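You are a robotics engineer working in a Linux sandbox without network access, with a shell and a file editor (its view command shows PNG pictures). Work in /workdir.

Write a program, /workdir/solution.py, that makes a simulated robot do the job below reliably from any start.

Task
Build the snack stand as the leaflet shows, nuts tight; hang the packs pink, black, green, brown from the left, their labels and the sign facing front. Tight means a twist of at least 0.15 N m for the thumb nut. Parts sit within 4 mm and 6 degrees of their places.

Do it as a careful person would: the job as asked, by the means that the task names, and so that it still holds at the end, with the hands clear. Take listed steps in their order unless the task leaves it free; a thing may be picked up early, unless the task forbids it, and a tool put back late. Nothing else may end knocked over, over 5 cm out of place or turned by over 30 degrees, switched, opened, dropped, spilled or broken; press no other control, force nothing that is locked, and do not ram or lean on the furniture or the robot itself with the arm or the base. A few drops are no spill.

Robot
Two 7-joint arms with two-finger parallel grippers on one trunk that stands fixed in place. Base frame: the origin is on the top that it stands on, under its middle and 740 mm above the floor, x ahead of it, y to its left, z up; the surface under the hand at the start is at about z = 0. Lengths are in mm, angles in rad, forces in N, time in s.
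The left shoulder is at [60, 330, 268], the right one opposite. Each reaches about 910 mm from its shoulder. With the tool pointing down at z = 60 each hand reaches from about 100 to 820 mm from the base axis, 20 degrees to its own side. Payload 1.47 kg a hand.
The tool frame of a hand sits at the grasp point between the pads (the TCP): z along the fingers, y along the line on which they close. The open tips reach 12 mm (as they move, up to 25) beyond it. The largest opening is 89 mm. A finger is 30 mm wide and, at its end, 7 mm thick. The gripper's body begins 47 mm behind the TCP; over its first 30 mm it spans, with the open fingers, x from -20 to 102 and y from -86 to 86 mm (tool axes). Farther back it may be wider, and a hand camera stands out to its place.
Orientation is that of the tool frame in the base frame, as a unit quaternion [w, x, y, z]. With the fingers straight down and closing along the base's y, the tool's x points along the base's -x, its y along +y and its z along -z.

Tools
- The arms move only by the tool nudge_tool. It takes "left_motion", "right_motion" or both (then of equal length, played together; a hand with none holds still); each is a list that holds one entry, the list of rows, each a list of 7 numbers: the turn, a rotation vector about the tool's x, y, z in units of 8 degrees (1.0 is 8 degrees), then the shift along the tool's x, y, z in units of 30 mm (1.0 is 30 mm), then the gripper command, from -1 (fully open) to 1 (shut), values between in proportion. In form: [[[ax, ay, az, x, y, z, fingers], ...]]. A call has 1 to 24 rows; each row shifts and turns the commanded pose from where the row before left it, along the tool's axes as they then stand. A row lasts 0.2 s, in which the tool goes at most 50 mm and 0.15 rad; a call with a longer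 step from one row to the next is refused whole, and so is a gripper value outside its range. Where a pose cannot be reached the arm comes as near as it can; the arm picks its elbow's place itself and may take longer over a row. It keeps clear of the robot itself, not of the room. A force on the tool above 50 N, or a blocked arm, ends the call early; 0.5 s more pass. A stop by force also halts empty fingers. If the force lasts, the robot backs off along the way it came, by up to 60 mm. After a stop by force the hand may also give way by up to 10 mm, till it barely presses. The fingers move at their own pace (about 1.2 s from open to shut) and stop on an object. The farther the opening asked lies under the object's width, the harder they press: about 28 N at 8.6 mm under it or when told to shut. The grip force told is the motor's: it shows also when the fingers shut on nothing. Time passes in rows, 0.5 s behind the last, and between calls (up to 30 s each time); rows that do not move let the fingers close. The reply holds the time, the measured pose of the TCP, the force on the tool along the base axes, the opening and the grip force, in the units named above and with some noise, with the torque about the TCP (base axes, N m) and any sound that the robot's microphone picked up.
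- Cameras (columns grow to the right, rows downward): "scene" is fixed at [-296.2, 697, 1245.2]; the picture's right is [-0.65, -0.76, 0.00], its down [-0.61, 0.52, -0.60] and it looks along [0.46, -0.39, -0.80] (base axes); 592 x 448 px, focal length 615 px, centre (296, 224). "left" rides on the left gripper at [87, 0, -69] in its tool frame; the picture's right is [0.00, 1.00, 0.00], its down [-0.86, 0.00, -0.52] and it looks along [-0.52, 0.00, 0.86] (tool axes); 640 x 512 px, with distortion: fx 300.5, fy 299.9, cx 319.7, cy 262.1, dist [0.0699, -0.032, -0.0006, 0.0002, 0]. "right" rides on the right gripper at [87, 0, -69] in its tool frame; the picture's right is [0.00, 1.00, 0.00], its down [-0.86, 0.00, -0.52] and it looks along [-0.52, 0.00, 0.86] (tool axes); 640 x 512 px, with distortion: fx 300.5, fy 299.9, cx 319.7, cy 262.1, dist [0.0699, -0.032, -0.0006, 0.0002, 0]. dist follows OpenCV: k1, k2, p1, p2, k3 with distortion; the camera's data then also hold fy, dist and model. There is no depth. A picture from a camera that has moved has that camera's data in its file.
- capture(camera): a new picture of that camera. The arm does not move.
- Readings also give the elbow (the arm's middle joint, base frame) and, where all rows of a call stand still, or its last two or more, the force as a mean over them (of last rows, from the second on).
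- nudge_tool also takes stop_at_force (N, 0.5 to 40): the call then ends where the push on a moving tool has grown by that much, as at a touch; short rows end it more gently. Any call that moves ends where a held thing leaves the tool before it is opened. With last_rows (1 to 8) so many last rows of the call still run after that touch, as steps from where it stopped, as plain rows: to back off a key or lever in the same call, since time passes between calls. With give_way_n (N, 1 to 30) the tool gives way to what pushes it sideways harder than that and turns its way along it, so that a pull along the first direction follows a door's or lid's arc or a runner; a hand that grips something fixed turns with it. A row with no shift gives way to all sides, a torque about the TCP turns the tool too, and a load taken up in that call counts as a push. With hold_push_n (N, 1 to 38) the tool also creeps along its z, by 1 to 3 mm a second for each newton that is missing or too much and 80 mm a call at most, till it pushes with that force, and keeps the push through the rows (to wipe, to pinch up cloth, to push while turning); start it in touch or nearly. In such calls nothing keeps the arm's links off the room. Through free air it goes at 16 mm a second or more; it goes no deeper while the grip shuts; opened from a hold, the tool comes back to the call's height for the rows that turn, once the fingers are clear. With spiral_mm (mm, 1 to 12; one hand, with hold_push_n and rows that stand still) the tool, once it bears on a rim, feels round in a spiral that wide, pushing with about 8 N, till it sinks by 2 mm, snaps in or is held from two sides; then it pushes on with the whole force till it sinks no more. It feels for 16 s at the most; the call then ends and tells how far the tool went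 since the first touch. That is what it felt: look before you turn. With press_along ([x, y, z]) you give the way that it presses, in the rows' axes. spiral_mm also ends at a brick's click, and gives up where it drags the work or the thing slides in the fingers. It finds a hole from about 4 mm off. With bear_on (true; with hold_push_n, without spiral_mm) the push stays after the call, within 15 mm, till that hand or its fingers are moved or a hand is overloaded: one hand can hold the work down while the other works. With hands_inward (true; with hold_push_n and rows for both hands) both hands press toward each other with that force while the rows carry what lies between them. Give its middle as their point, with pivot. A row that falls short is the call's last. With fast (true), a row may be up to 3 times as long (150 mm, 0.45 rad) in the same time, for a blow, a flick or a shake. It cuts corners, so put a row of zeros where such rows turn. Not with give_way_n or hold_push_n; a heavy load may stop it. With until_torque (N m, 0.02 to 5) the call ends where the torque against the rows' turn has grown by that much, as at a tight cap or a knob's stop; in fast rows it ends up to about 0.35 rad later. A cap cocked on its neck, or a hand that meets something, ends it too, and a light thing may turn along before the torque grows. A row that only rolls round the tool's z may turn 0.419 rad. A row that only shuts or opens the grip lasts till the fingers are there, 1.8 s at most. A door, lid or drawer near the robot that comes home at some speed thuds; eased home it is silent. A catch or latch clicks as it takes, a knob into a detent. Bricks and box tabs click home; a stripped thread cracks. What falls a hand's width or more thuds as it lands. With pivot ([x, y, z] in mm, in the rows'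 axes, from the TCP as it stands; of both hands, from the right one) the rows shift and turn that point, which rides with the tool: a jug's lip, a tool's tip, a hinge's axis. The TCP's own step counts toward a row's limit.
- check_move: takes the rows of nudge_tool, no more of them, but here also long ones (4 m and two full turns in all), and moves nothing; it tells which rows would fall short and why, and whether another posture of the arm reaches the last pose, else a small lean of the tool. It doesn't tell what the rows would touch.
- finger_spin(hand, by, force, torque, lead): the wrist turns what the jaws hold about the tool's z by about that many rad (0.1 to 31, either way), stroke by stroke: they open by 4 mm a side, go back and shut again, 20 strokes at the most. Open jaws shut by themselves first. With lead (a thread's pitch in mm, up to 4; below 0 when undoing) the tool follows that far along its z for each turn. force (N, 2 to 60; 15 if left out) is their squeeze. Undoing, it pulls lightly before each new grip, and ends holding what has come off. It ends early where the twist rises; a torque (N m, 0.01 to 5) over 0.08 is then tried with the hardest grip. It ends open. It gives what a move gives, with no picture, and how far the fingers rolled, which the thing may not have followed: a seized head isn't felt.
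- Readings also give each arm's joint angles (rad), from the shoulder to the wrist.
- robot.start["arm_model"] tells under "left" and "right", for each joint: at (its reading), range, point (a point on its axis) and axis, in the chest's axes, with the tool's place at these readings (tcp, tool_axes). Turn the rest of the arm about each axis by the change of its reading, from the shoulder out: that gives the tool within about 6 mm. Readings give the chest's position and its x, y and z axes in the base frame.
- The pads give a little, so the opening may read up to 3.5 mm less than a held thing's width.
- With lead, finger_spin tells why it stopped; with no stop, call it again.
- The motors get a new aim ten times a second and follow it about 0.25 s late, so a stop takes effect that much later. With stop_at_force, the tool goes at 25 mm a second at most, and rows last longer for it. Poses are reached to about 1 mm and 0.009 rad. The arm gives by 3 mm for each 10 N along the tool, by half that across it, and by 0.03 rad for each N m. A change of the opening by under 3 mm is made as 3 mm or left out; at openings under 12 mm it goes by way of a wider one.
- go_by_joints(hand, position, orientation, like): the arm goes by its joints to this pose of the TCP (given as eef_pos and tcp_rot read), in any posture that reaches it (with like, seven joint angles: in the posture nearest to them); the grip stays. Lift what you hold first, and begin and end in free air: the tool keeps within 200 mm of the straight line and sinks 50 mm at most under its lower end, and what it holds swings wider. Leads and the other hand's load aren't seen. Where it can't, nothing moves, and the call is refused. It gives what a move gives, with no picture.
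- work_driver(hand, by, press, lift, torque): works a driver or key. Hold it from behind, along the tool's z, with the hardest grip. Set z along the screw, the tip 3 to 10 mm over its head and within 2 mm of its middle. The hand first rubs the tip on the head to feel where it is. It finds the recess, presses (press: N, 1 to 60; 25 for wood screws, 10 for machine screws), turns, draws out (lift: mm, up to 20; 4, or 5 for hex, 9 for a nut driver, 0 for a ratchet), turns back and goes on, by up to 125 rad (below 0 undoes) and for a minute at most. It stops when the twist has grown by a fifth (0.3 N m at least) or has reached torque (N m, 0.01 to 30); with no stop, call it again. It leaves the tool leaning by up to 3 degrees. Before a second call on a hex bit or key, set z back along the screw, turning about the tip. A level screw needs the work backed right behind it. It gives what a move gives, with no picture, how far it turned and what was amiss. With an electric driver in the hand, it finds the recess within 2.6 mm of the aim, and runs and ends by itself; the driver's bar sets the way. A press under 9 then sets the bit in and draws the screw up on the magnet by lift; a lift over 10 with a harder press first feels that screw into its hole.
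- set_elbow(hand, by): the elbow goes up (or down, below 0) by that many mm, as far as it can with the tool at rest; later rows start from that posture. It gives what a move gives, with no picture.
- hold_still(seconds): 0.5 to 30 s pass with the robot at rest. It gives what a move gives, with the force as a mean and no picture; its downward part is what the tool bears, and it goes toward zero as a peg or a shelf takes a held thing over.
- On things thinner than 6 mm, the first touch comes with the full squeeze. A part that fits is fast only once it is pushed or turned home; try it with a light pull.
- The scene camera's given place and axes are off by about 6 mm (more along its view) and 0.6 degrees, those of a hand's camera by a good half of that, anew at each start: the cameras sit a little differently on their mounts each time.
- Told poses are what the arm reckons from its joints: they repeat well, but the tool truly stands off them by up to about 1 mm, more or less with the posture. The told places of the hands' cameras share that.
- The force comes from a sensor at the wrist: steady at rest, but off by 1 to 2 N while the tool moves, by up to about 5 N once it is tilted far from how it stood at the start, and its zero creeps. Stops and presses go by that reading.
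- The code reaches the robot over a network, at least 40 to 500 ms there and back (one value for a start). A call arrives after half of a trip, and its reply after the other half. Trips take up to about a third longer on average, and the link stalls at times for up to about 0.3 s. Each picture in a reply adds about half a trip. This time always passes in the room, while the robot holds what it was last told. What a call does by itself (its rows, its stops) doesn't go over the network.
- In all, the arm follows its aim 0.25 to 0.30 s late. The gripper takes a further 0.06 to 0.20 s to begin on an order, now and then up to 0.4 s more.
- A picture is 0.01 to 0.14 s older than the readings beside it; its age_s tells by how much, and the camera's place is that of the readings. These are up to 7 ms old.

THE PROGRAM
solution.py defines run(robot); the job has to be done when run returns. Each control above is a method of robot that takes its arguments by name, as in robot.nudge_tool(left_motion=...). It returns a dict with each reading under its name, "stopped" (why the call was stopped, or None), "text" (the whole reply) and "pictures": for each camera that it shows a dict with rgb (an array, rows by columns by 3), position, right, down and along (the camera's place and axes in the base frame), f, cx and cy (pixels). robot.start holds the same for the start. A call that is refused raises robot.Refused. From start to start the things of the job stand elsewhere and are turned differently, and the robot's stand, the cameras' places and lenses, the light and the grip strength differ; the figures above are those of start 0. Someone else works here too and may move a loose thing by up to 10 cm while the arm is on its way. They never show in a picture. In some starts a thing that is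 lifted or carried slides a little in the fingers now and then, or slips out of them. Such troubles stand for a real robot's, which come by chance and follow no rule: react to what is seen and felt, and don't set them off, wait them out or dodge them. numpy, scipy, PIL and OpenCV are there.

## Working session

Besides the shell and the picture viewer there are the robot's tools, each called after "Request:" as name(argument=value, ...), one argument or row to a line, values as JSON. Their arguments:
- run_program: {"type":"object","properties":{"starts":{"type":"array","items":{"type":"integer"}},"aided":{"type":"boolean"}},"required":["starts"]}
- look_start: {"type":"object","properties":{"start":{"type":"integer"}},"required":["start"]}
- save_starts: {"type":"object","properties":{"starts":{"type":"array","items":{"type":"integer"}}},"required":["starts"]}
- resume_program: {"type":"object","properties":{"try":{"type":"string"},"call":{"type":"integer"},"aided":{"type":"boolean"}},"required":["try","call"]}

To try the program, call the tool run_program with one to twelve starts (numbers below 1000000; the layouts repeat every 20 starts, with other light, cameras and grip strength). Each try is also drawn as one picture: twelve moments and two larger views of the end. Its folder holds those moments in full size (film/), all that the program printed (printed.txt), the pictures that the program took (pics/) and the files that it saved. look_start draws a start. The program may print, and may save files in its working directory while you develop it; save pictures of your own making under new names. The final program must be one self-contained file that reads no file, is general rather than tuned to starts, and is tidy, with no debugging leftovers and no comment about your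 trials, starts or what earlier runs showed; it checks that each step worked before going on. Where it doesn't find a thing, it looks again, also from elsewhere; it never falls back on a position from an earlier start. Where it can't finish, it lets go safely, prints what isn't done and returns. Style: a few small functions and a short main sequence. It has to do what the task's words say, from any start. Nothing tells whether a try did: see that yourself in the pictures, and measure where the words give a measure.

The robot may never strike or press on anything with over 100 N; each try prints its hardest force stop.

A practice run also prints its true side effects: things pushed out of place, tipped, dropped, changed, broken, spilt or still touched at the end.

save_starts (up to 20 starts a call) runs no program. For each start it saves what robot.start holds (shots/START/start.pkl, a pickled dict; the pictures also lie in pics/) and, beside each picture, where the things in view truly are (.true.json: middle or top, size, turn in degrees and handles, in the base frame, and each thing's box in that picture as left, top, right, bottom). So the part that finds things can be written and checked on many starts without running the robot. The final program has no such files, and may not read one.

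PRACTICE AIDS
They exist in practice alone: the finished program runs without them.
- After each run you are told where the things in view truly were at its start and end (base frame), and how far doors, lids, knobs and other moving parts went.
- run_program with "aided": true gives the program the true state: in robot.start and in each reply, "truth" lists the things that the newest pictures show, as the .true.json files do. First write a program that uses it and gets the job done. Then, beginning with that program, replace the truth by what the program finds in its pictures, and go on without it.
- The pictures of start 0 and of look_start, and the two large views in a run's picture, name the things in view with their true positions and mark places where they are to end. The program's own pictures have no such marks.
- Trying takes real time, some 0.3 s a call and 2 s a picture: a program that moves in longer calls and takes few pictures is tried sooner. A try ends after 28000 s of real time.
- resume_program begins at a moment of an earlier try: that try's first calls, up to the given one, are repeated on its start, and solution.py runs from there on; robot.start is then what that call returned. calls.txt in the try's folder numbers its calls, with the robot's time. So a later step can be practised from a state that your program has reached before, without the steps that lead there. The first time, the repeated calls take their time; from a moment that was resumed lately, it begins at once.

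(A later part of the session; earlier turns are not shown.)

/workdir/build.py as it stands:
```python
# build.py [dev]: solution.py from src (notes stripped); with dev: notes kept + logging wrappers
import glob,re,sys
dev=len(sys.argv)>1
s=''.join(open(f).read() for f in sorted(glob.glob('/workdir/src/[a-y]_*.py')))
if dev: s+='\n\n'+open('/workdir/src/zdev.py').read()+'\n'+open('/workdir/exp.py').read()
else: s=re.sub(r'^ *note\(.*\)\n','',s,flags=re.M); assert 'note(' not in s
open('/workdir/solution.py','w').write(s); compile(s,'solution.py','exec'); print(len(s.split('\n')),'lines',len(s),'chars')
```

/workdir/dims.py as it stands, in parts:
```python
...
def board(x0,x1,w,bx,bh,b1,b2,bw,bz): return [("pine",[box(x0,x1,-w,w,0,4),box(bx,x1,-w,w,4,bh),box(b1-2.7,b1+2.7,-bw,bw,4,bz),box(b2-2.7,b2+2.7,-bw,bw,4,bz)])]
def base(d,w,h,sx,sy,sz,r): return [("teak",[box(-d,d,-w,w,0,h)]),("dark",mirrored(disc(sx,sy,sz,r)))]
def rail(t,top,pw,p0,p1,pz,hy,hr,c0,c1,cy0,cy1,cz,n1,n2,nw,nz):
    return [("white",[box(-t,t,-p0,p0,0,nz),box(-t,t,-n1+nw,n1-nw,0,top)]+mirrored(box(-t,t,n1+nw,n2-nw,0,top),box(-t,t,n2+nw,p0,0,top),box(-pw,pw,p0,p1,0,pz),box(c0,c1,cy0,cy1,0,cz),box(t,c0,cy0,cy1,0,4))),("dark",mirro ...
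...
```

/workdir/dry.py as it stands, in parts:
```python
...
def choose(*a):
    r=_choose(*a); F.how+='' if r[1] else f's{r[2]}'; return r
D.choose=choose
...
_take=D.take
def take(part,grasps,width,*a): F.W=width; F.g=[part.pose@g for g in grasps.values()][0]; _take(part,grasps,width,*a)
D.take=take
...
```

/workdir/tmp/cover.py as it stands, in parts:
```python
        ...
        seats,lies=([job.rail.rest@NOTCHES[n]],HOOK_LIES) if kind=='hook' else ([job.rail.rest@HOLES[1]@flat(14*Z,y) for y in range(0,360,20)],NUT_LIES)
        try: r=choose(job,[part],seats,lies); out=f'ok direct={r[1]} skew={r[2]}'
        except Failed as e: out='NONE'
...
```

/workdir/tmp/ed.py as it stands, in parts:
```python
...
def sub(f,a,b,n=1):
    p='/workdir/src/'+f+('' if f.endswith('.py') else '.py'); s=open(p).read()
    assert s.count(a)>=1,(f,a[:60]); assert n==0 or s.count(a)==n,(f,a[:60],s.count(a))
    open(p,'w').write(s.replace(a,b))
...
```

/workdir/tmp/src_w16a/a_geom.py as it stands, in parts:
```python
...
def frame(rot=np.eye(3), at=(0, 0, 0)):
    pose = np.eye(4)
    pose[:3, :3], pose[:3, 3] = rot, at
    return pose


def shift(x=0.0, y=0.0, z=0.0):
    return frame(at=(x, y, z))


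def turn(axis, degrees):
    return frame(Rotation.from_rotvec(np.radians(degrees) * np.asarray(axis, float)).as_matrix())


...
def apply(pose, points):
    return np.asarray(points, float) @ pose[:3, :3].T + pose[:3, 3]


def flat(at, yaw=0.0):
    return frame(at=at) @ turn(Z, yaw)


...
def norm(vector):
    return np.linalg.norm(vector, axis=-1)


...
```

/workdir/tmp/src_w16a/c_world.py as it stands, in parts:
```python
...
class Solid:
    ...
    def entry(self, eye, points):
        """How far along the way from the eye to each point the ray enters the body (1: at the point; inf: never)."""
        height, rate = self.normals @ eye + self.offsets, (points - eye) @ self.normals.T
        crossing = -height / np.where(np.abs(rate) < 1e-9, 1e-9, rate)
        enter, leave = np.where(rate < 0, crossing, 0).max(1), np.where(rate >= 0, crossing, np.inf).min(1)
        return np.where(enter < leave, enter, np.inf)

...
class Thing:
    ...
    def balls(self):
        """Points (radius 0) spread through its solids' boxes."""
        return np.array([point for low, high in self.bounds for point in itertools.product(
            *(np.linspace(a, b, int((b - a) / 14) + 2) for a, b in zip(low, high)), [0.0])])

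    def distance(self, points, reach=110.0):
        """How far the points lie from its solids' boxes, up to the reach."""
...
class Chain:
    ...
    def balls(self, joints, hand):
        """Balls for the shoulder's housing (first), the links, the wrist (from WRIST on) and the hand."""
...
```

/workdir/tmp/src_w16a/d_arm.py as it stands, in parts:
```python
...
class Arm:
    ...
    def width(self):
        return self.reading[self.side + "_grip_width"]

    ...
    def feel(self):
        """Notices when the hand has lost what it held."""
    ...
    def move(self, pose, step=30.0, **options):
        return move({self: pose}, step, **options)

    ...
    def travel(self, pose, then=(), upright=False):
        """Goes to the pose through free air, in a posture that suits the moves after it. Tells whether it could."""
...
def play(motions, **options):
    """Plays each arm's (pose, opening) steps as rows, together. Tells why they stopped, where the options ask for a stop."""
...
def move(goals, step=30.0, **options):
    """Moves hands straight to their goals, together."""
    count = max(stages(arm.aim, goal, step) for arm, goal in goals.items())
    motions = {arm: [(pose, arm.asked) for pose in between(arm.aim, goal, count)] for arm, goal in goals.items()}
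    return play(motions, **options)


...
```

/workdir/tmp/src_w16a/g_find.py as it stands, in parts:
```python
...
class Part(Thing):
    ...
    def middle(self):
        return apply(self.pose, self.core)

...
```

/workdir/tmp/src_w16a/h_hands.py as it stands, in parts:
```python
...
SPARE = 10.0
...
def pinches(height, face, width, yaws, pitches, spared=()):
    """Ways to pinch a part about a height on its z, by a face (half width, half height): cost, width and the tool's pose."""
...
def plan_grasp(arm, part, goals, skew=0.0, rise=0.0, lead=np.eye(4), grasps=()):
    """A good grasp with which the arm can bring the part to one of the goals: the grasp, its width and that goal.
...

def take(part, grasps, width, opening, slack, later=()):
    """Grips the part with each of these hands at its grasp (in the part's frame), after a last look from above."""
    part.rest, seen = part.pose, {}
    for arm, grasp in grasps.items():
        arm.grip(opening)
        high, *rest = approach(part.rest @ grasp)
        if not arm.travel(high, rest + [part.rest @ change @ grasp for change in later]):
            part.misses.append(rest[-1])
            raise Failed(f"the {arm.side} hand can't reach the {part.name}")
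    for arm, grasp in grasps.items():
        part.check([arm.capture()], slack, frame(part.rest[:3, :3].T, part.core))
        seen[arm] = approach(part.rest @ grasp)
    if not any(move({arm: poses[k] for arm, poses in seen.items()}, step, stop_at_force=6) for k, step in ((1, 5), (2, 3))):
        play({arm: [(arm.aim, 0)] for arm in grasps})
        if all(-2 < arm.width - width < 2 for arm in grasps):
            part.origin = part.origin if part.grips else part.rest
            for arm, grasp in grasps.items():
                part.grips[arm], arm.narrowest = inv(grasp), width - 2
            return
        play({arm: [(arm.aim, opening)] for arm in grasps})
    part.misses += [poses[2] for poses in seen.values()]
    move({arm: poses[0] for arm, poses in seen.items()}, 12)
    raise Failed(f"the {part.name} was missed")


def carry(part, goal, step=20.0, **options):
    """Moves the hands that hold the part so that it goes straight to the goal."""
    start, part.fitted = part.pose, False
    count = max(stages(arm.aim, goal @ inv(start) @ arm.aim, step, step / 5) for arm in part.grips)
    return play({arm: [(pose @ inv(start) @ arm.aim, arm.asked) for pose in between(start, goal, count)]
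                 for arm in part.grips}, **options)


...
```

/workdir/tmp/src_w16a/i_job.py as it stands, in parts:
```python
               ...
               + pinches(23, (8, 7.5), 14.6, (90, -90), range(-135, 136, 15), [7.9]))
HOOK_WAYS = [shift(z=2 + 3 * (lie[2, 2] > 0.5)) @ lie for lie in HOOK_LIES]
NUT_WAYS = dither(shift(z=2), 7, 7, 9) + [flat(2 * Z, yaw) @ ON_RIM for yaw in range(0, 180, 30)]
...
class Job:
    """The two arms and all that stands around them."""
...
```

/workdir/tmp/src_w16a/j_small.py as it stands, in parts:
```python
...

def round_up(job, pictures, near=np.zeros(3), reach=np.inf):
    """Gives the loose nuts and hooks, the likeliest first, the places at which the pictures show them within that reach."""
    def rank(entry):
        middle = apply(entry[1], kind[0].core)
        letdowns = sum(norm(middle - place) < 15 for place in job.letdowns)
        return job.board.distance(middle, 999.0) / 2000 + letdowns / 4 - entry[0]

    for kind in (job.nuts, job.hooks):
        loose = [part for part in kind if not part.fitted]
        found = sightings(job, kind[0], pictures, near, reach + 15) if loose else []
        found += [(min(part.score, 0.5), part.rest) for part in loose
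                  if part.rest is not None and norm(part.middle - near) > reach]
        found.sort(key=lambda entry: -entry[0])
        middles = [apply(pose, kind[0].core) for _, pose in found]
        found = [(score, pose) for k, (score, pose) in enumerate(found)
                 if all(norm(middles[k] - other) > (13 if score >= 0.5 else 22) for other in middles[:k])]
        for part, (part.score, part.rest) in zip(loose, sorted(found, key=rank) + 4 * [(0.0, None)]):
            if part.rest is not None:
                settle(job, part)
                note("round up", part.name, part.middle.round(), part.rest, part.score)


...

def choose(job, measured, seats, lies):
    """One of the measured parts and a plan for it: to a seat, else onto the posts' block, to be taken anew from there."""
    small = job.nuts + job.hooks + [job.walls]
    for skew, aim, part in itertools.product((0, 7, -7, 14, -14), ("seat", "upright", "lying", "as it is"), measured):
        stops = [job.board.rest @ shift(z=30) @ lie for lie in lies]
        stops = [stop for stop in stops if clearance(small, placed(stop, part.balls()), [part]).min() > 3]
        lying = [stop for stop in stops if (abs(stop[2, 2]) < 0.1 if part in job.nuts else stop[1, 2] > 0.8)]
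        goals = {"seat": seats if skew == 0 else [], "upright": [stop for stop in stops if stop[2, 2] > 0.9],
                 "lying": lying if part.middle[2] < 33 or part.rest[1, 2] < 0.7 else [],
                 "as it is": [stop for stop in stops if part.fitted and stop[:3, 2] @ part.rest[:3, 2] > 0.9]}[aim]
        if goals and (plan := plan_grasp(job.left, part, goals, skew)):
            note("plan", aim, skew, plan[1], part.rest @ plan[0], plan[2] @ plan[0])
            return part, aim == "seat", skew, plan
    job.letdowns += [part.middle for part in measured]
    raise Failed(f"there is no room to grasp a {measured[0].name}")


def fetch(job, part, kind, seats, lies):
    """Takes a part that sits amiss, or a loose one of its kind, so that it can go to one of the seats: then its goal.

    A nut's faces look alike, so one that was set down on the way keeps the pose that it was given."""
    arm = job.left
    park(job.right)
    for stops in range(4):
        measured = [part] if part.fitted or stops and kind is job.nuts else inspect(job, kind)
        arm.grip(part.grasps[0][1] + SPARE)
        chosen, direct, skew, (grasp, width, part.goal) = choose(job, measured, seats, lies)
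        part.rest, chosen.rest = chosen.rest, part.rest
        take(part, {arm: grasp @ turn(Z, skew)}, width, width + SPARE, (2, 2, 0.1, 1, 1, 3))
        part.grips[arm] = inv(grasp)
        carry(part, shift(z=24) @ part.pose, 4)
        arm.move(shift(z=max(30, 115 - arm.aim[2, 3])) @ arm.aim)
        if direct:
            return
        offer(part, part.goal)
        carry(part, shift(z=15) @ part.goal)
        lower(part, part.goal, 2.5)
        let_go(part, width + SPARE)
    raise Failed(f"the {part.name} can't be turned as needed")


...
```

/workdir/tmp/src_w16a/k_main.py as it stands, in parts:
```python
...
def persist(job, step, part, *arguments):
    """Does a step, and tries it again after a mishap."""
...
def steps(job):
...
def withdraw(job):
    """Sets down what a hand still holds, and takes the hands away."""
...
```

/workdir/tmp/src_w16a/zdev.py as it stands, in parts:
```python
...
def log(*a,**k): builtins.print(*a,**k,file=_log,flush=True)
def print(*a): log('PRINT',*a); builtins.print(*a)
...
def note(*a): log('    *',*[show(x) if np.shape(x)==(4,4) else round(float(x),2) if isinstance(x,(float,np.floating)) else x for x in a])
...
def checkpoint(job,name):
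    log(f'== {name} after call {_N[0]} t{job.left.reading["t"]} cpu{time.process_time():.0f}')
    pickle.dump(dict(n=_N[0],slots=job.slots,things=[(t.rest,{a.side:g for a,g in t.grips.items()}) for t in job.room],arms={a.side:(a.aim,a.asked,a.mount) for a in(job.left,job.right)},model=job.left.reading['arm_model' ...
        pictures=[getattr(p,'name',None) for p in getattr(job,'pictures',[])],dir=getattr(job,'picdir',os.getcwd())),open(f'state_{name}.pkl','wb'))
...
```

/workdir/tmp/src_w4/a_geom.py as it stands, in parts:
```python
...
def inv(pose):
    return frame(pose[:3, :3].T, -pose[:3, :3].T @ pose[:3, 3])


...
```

```bash
cd /workdir && for r in 033_start166 034_start185 036_start209 053_start281 053_start286 033_start161; do echo "=== $r"; awk '/PRINT (post|rail): it slipped/{print prev3; print prev2; print prev; print; f=1} f&&/post check/{print; f=0} /^  #/{prev3=prev2; prev2=prev; prev=$0}' runs/$r/log.txt | cut -c1-230 | head -12; done; for r in 033_start162 033_start167 034_start181 034_start184 036_start214 037_start203 037_start225 038_start224 038_start227 041_start260 041_start265; do echo "=== $r"; awk '/PRINT .* pack: it slipped/{print prev2} /^  #/{prev3=prev2; prev2=prev; prev=$0}' runs/$r/log.txt | cut -c1-100 ; done
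```

```text
=== 033_start166
  #60 l nudge9 t141.1 p[419.5 272.7 171. ] y-10.2 z[-0.002  0.   ] w32.8/0 F[0.1 0.  0. ] M[0.   0.02 0.01]  {'stop_at_force': 6}  
  #61 l nudge1 t142.7 p[419.3 272.8 170.9] y-10.2 z[-0.002  0.   ] w15.9/28 F[0.2 0.  0.1] M[-0.01  0.03  0.  ]    
  #62 l nudge9 t145.0 p[418.8 272.5 231.6] y-10.2 z[-0.002  0.   ] w0.0/23 F[0.  0.2 0. ] M[-0.02  0.01  0.  ]   stopped in row 8 (left hand): the held thing left the tool; the commanded pose is now the measured one 
PRINT post: it slipped from the left hand
    * post check [418.6 271.2   3.5] y-10.4 z[0.002 0.002] 0.78 [ 0.575 -1.386 -0.527 -0.159  0.105 -0.   ]
=== 034_start185
  #61 l nudge9 t143.6 p[411.  293.5 171.5] y-0.0 z[0.004 0.002] w32.9/0 F[-0.1  0.   0. ] M[ 0.   -0.01  0.  ]  {'stop_at_force': 6}  
  #62 l nudge1 t145.2 p[410.9 293.4 171.5] y-0.0 z[0.004 0.002] w15.9/28 F[0. 0. 0.] M[ 0.   -0.01  0.  ]    
  #63 l nudge9 t147.1 p[411.2 293.4 216.7] y-0.0 z[0.004 0.002] w5.5/27 F[-0.4  0.2 -0.5] M[-0.03 -0.06  0.  ]   stopped in row 6 (left hand): the held thing left the tool; the commanded pose is now the measured one 
PRINT post: it slipped from the left hand
    * post check [411.9 293.8   3.7] y0.1 z[ 0.001 -0.001] 0.75 [ 1.196  0.198 -0.345  0.051  0.079  0.   ]
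=== 036_start209
  #57 l nudge9 t152.6 p[435.1 274.2 171.5] y-5.8 z[0. 0.] w32.7/0 F[-0.2 -0.3  0.3] M[ 0.05 -0.04  0.01]  {'stop_at_force': 6}  
  #58 l nudge1 t154.3 p[435.1 274.2 171.4] y-5.8 z[0. 0.] w15.9/28 F[-0.2 -0.4  0.2] M[ 0.06 -0.02  0.01]    
  #59 l nudge9 t156.3 p[434.1 274.1 215.5] y-5.8 z[0. 0.] w5.7/26 F[-0.7 -0.5 -0.9] M[ 0.08 -0.11  0.  ]   stopped in row 6 (left hand): the held thing left the tool; the commanded pose is now the measured one 
PRINT post: it slipped from the left hand
    * post check [435.1 274.4   3.3] y-5.9 z[-0.001  0.002] 0.75 [ 0.452 -0.223 -0.757 -0.088 -0.052  0.   ]
=== 053_start281
  #58 l nudge9 t153.5 p[422.5 258.6 171.7] y3.6 z[-0.     0.002] w32.8/0 F[0.1 0.  0. ] M[0. 0. 0.]  {'stop_at_force': 6}  
  #59 l nudge1 t155.1 p[422.4 258.6 171.7] y3.6 z[0.002 0.002] w16.0/24 F[0.3 0.  0.1] M[0.   0.02 0.  ]    
  #60 l nudge9 t157.6 p[422.1 258.2 241.2] y3.6 z[0.002 0.   ] w0.0/19 F[0.1 0.  0. ] M[ 0.    0.01 -0.01]   stopped in row 9 (left hand): the held thing left the tool; the commanded pose is now the measured one 
PRINT post: it slipped from the left hand
    * post check [423.4 258.    3.8] y3.5 z[ 0.001 -0.001] 0.78 [ 1.902 -0.181 -0.187  0.034  0.052 -0.   ]
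=== 053_start286
  #36 l nudge9 t90.4 p[430.2 334.7 171.5] y-10.3 z[ 0.002 -0.004] w32.5/0 F[-0.2  0.3  0.3] M[-0.04 -0.04  0.  ]  {'stop_at_force': 6}  
  #37 l nudge1 t92.0 p[430.3 334.7 171.7] y-10.3 z[ 0.002 -0.002] w16.0/28 F[-0.2  0.3  0.4] M[-0.03 -0.04  0.01]    
  #38 l nudge9 t93.7 p[430.3 334.9 214.3] y-10.3 z[ 0.004 -0.002] w5.5/27 F[-0.1  0.2 -1.2] M[-0.02 -0.01  0.01]   stopped in row 6 (left hand): the held thing left the tool; the commanded pose is now the measured one 
PRINT post: it slipped from the left hand
    * post check [429.4 334.1   3.7] y-10.3 z[0.006 0.003] 0.64 [ 0.391 -1.098 -0.299 -0.196  0.286  0.   ]
=== 033_start161
  #81 l nudge1 t206.4 p[ 365.6 -149.7   55.4] y91.9 z[ 0.007 -0.001] w6.1/25 F[-0.2  0.3  0.1] M[-0.06 -0.03  0.05]    
  #82 l nudge9 t209.2 p[ 365.7 -150.6   87.8] y91.9 z[ 0.001 -0.001] w6.1/24 F[-0.1  0.6 -1.4] M[-0.19 -0.03  0.02]    
  #83 l nudge9 t211.2 p[ 365.9 -149.3  191.5] y91.9 z[0.003 0.   ] w0.0/20 F[0.  0.4 0.2] M[-0.05  0.01  0.02]   stopped in row 6 (left hand): the held thing left the tool; the commanded pose is now the measured one 
PRINT rail: it slipped from the left hand
    * post check [250.7 121.8   6. ] y-0.0 z[-0.001  0.001] 0.65 [ 0.241  0.342  0.001 -0.066  0.171 -0.   ]
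=== 033_start162
  #366 r nudge1 t930.0 p[ 350.5 -522.1  152.5] y91.6 z[-0.004 -0.004] w2.1/24 F[0.4 0.4 0. ] M[-0.1 
=== 033_start167
  #391 r nudge1 t973.0 p[ 393.7 -380.7  152.5] y85.4 z[ 0.004 -0.007] w2.0/24 F[-0.1 -0.3 -0.1] M[0.
=== 034_start181
  #436 r nudge1 t1072.2 p[ 179.7 -400.6  153.5] y80.6 z[0.021 0.078] w2.0/24 F[0.3 0.1 0.3] M[-0.03 
=== 034_start184
  #633 r nudge1 t1576.8 p[ 439.3 -412.   152.9] y90.5 z[-0.014  0.003] w1.9/24 F[-0.1 -0.5  0. ] M[ 
=== 036_start214
  #554 r nudge1 t1480.1 p[ 362.1 -458.5  152.5] y75.9 z[-0.001  0.002] w1.9/24 F[ 0.5 -0.5  0.1] M[0
=== 037_start203
  #377 r nudge1 t1045.4 p[ 347.1 -395.   155.5] y102.5 z[ 0.004 -0.001] w2.1/24 F[0.1 0.  0. ] M[-0.
=== 037_start225
  #476 r nudge1 t1176.3 p[ 213.9 -377.6  151.6] y-84.7 z[0.002 0.168] w1.9/20 F[ 0.3 -0.5  0.7] M[0.
=== 038_start224
  #464 r nudge1 t1152.8 p[ 438.7 -410.7  152.4] y90.4 z[-0.     0.003] w2.1/24 F[1.4 0.5 0. ] M[-0.0
=== 038_start227
  #405 r nudge1 t1048.8 p[ 331.7 -375.4  153. ] y85.2 z[0.01  0.001] w1.9/24 F[ 0.5 -0.3  0.5] M[0.0
=== 041_start260
  #525 r nudge1 t1311.5 p[ 262.7 -305.5  152.6] y94.9 z[-0.008 -0.   ] w2.0/19 F[ 0.1 -0.5  0.2] M[ 
  #560 r nudge1 t1385.3 p[ 261.6 -302.   152.1] y94.9 z[ 0.007 -0.004] w2.0/20 F[-0.1 -0.4  0.6] M[ 
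=== 041_start265
  #495 r nudge1 t1282.8 p[ 272.7 -318.3  153.6] y94.9 z[-0.025 -0.004] w2.0/24 F[0.  0.4 0.1] M[-0.0
```

```bash
cd /workdir && cat tmp/ed.py && cat > tmp/e1.py <<'EOF'
from ed import *
sub('h_hands','''def take(part, grasps, width, opening, slack, later=()):
    """Grips the part with each of these hands at its grasp (in the part's frame), after a last look from above."""
''','''def take(part, grasps, width, opening, slack, later=(), leeway=2.0):
    """Grips the part with each of these hands at its grasp (in the part's frame), after a last look from above.

    The jaws may come to rest by that leeway under the width."""
''')
sub('h_hands','if all(-2 < arm.width - width < 2 for arm in grasps):','if all(-leeway < arm.width - width < 2 for arm in grasps):')
sub('h_hands','inv(grasp), width - 2','inv(grasp), width - leeway')
sub('j_small','''def round_up(job''','''def letdowns(job, place):
    """How often no part could be measured or grasped at that place."""
    return sum(norm(place - other) < 15 for other in job.letdowns)


def round_up(job''')
sub('j_small','''        letdowns = sum(norm(middle - place) < 15 for place in job.letdowns)
        return job.board.distance(middle, 999.0) / 2000 + letdowns / 4 - entry[0]''','''        return job.board.distance(middle, 999.0) / 2000 + letdowns(job, middle) / 4 - entry[0]''')
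sub('j_small','''def choose(job, measured, seats, lies):
    """One of the measured parts and a plan for it: to a seat, else onto the posts' block, to be taken anew from there."""
''','''def plan_snatch(job, part):
    """A plan to grip a part from any side, with the jaws round all that lies between them, and to set it on the block."""
    points, grasps = part.balls()[:, :3], []
    under = inv(part.rest) @ flat(np.r_[part.middle[:2], apply(part.rest, points)[:, 2].min()])
    for side in (under @ turn(Z, yaw) for yaw in range(0, 360, 15)):
        x, y, _ = apply(inv(side), points).T
        low, high = np.sort(y[np.abs(x) < 25])[[0, -1]]
        grasps += [(cost + (high - low) / 5, high - low, side @ shift(y=(low + high) / 2) @ tool)
                   for cost, _, tool in SNATCHES]
    stops = [job.board.rest @ flat(30 * Z, yaw) @ inv(under) for yaw in range(0, 360, 30)]
    return plan_grasp(job.left, part, stops, rise=70, grasps=grasps)


def choose(job, measured, seats, lies):
    """One of the measured parts and a plan for it: to a seat, else onto the posts' block, to be taken anew from there.

    A part that has no room for a proper grasp at the second try either is gripped anyhow."""
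''')
sub('j_small','''plan_grasp(job.left, part, goals, skew)):''','''plan_grasp(job.left, part, goals, skew, rise=70)):''')
sub('j_small','''            return part, aim == "seat", skew, plan
''','''            return part, aim, skew, plan
    for part in measured:
        if letdowns(job, part.middle) and (plan := plan_snatch(job, part)):
            note("snatch", plan[1], part.rest @ plan[0], plan[2] @ plan[0])
            return part, "anyhow", 0, plan
''')
sub('j_small','chosen, direct, skew, (grasp','chosen, aim, skew, (grasp')
sub('j_small','''width + SPARE, (2, 2, 0.1, 1, 1, 3))
''','''width + SPARE, (2, 2, 0.1, 1, 1, 3), [shift(z=0)],
             width - 10 if aim == "anyhow" else 2)
''')
sub('j_small',''', [shift(z=0)],
             width - 10 if aim == "anyhow" else 2)''',''',
             leeway=width - 10 if aim == "anyhow" else 2)''')
sub('j_small','''        arm.move(shift(z=max(30, 115 - arm.aim[2, 3])) @ arm.aim)
        if direct:''','''        carry(part, shift(z=46) @ part.pose, 30)
        if aim == "seat":''')
sub('i_job','''HOOK_WAYS =''','''SNATCHES = pinches(8, (6, 6), 14, [0], range(-55, 56, 11))
HOOK_WAYS =''')
EOF
PYTHONPATH=tmp python tmp/e1.py && sed -i 's/try: r=choose/job.letdowns.append(part.middle)\n        try: r=choose/' tmp/cover.py && (timeout 560 ./py tmp/cover.py hook 0 60 > tmp/cov0b.txt 2>&1 & timeout 560 ./py tmp/cover.py hook 60 120 > tmp/cov1b.txt 2>&1; wait); cat tmp/cov0b.txt tmp/cov1b.txt | grep -o "direct=[a-z]*\|NONE" | sort | uniq -c;  cat tmp/cov0b.txt tmp/cov1b.txt | grep -v " ok "; cat tmp/cov0b.txt tmp/cov1b.txt | awk '{print $NF}' | sort -n | tail -3
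```

```text
import sys
def sub(f,a,b,n=1):
    p='/workdir/src/'+f+('' if f.endswith('.py') else '.py'); s=open(p).read()
    assert s.count(a)>=1,(f,a[:60]); assert n==0 or s.count(a)==n,(f,a[:60],s.count(a))
    open(p,'w').write(s.replace(a,b))
def between(f,start,end,b):
    p='/workdir/src/'+f+('' if f.endswith('.py') else '.py'); s=open(p).read(); i=s.index(start); j=s.index(end,i) if end else len(s)
    open(p,'w').write(s[:i]+b+s[j:])
      4 NONE
     43 direct=anyhow
     62 direct=lying
      5 direct=seat
      6 direct=upright
55 15 [78. 69.  7.] abs [327.  52.] z [-0.99 -0.14  0.  ] NONE 4s
86 6 [-54. 126.  30.] abs [172.  97.] z [0.72 0.7  0.  ] NONE 5s
93 13 [ 29. 151.  37.] abs [268. 156.] z [-0. -0. -1.] NONE 4s
116 16 [ 191. -188.    8.] abs [ 490. -292.] z [-0.76  0.65  0.  ] NONE 9s
4s
5s
9s
```

```bash
cd /workdir && sed -i "s/F.how+='' if r\[1\] else f's{r\[2\]}'/F.how+='' if r[1]=='seat' else f'{r[1][0]}{r[2]}'/" dry.py && WALL=28 timeout 570 ./dryall 3,4,7,8,9,10 | cut -c1-220
```

```text
Traceback (most recent call last):
  File "/workdir/dry.py", line 91, in <module>
    try: step(job,part,*args)
         ~~~~^^^^^^^^^^^^^^^^
  File "/workdir/src/j_small.py", line 149, in set_nut
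    fetch(job, nut, job.nuts, [job.rail.rest @ hole @ flat(14 * Z, yaw) for yaw in range(0, 360, 20)], NUT_LIES)
    ~~~~~^^^^^^^^^^^^^^^^^^^^^^^^^^^^^^^^^^^^^^^^^^^^^^^^^^^^^^^^^^^^^^^^^^^^^^^^^^^^^^^^^^^^^^^^^^^^^^^^^^^^^^^
  File "/workdir/src/j_small.py", line 130, in fetch
    take(part, {arm: grasp @ turn(Z, skew)}, width, width + SPARE, (2, 2, 0.1, 1, 1, 3),
    ~~~~^^^^^^^^^^^^^^^^^^^^^^^^^^^^^^^^^^^^^^^^^^^^^^^^^^^^^^^^^^^^^^^^^^^^^^^^^^^^^^^^
TypeError: take() got an unexpected keyword argument 'leeway'
Traceback (most recent call last):
  File "/workdir/dry.py", line 91, in <module>
    try: step(job,part,*args)
         ~~~~^^^^^^^^^^^^^^^^
  File "/workdir/src/j_small.py", line 149, in set_nut
    fetch(job, nut, job.nuts, [job.rail.rest @ hole @ flat(14 * Z, yaw) for yaw in range(0, 360, 20)], NUT_LIES)
    ~~~~~^^^^^^^^^^^^^^^^^^^^^^^^^^^^^^^^^^^^^^^^^^^^^^^^^^^^^^^^^^^^^^^^^^^^^^^^^^^^^^^^^^^^^^^^^^^^^^^^^^^^^^^
  File "/workdir/src/j_small.py", line 130, in fetch
    take(part, {arm: grasp @ turn(Z, skew)}, width, width + SPARE, (2, 2, 0.1, 1, 1, 3),
    ~~~~^^^^^^^^^^^^^^^^^^^^^^^^^^^^^^^^^^^^^^^^^^^^^^^^^^^^^^^^^^^^^^^^^^^^^^^^^^^^^^^^
TypeError: take() got an unexpected keyword argument 'leeway'
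```

```bash
cd /workdir && sed -i "s/def take(part,grasps,width,\*a):/def take(part,grasps,width,*a,**k):/; s/_take(part,grasps,width,\*a)/_take(part,grasps,width,*a,**k)/" dry.py && WALL=28 timeout 570 ./dryall 3,4,7,8,9,10 | cut -c1-220
```

```text
0 3:L-0 1wall slack0.09 4:L8 1rail slack0.05 7:L-0 3part slack0.07 8:L6 2part 9:L9 2part slack0.09 10:l0u0L-0 2part 15s
1 3:L8 -1rail slack0.04 4:L-0 2part slack0.08 7:L0 2part slack0.04 8:L-0 2part slack0.04 9:l0u0L-0 1part slack0.08 10:L0 3rail 14s
2 3:L-0 2part 4:L-4 2part slack0.06 7:L0 0part 8:L0 3part 9:L-0 3part 10:L0 1leaf 28s
3 3:L4 1rail slack0.05 4:L-0 2part slack0.04 7:L42 2wall 8:L-0 3part 9:L-0 2part 10:L-0 2part 9s
4 3:L10 2part slack0.08 4:L-0 2part slack0.06 7:L-0 2part 8:u0L-0 2part 9:L13 4rail slack0.06 10:L-0 3part 11s
5 3:L-0 1part slack0.04 4:L8 1part slack0.07 7:l0L45 2part slack0.04 8:L0 3part slack0.05 9:l0L-0 2part 10:u0L0 2part 19s
6 3:L4 1part slack0.08 4:L8 1part slack0.04 7:L-0 2part slack0.04 8:L-0 2part slack0.05 9:L-0 3part 10:L-0 2part 10s
7 3:L24 3part slack0.05 4:L-24 1rail slack0.05 7:L0 3part slack0.04 8:L0 2rail slack0.07 9:L-0 3part 10:L0 2leaf 10s
8 3:L-8 2part slack0.06 4:L4 2part slack0.04 7:L-0 3part 8:L0 2part 9:L0 4rail 10:L-0 2part 26s
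9 3:L-15 -2part slack0.04 4:L4 1part slack0.07 7:L-15 2rail slack0.06 8:L0 2part slack0.04 9:L-0 2part 10:l7L40 2part 16s
10 3:L-0 1part slack0.09 4:L8 1part slack0.04 v[1] 7:L0 2part slack0.04 8:L0 2part slack0.05 9:L-0 2part 10:L-0 2part 10s
11 3:L8 -1rail slack0.06 7:L-15 2rail slack0.05 8:L0 3part 9:L-0 2part 10:u0L-0 2wall slack0.09 12s
12 3:L4 1rail slack0.08 4:L4 2part slack0.06 7:L-0 3part 8:L0 3part 9:L-0 3part 10:L-0 3part 11s
13 3:L8 0rail slack0.08 4:L8 1part slack0.05 7:L0 3part slack0.04 8:L-0 3part 9:L0 2part 10:l0u0L0 2part 12s
14 3:L8 1part slack0.06 4:L-8 2part slack0.07 7:L1 1rail slack0.04 8:L0 4rail 9:L42 2wall 10:L-0 3part 16s
15 3:L4 1part slack0.07 4:L4 2part slack0.04 7:L0 2part slack0.04 8:L0 4part 9:l0u0L-0 2part 10:L0 3rail slack0.09 14s
16 3:L-0 2part slack0.07 4:L-4 2part slack0.05 7:L0 3rail slack0.09 8:L0 2part 9:L-0 2part 10:L-0 2part 28s
17 3:L-0 1part slack0.06 4:L4 2part slack0.05 7:L-1 2rail 8:L0 2part 9:L-0 2part 10:L0 1leaf 20s
18 3:L0 2part 4:L4 2part slack0.04 7:L-30 1rail 8:L0 2part 9:L-0 2part 10:L-0 2part 13s
19 3:L12 2part slack0.07 4:L4 2part slack0.05 7:L0 3rail slack0.05 8:L0 3part 9:L5 1rail 10:L-0 3part 16s
```

```bash
cd /workdir && cat > exp.py <<'EOF'
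CAP[0]=3300
_fetch=fetch; _DROPPED=set()
def fetch(job,part,kind,seats,lies):
    _fetch(job,part,kind,seats,lies)
    if any(part is p for p in (job.nuts[1],job.hooks[0],job.hooks[1])) and id(part) not in _DROPPED:
        _DROPPED.add(id(part)); arm=job.left
        rng=np.random.default_rng(int(abs(job.base.rest[1,3])*100)+len(_DROPPED))
        for _ in range(20):
            at=np.r_[job.base.rest[:2,3]+(rng.uniform(-20,170),rng.uniform(-150,240)),rng.uniform(200,320)]
            if arm.travel(frame(arm.aim[:3,:3],at)): break
        log('DROP',part.name,at.round())
        arm.narrowest=-np.inf; play({arm:[(arm.aim,40)]}); play({arm:[(arm.aim,0)]}); arm.narrowest=5; arm.feel()
def run(robot):
    try:
        job=Job(robot)
        for k,(step,*args) in enumerate(steps(job)):
            if k in (0,1,2,3,4,7,8,9,10):
                try: persist(job,step,*args)
                except Failed as e:
                    print('GAVE UP',k,e)
                    if k<7: break
                    withdraw(job); args[0].fitted=True; args[0].rest=job.rail.rest@args[1]
        withdraw(job); checkpoint(job,'end')
    except Exception as e:
        log(traceback.format_exc()); builtins.print('CRASH',repr(e)[:200])
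EOF
cp exp.py tmp/exp_drop.py; python build.py dev
```

```text
1912 lines 99291 chars
```

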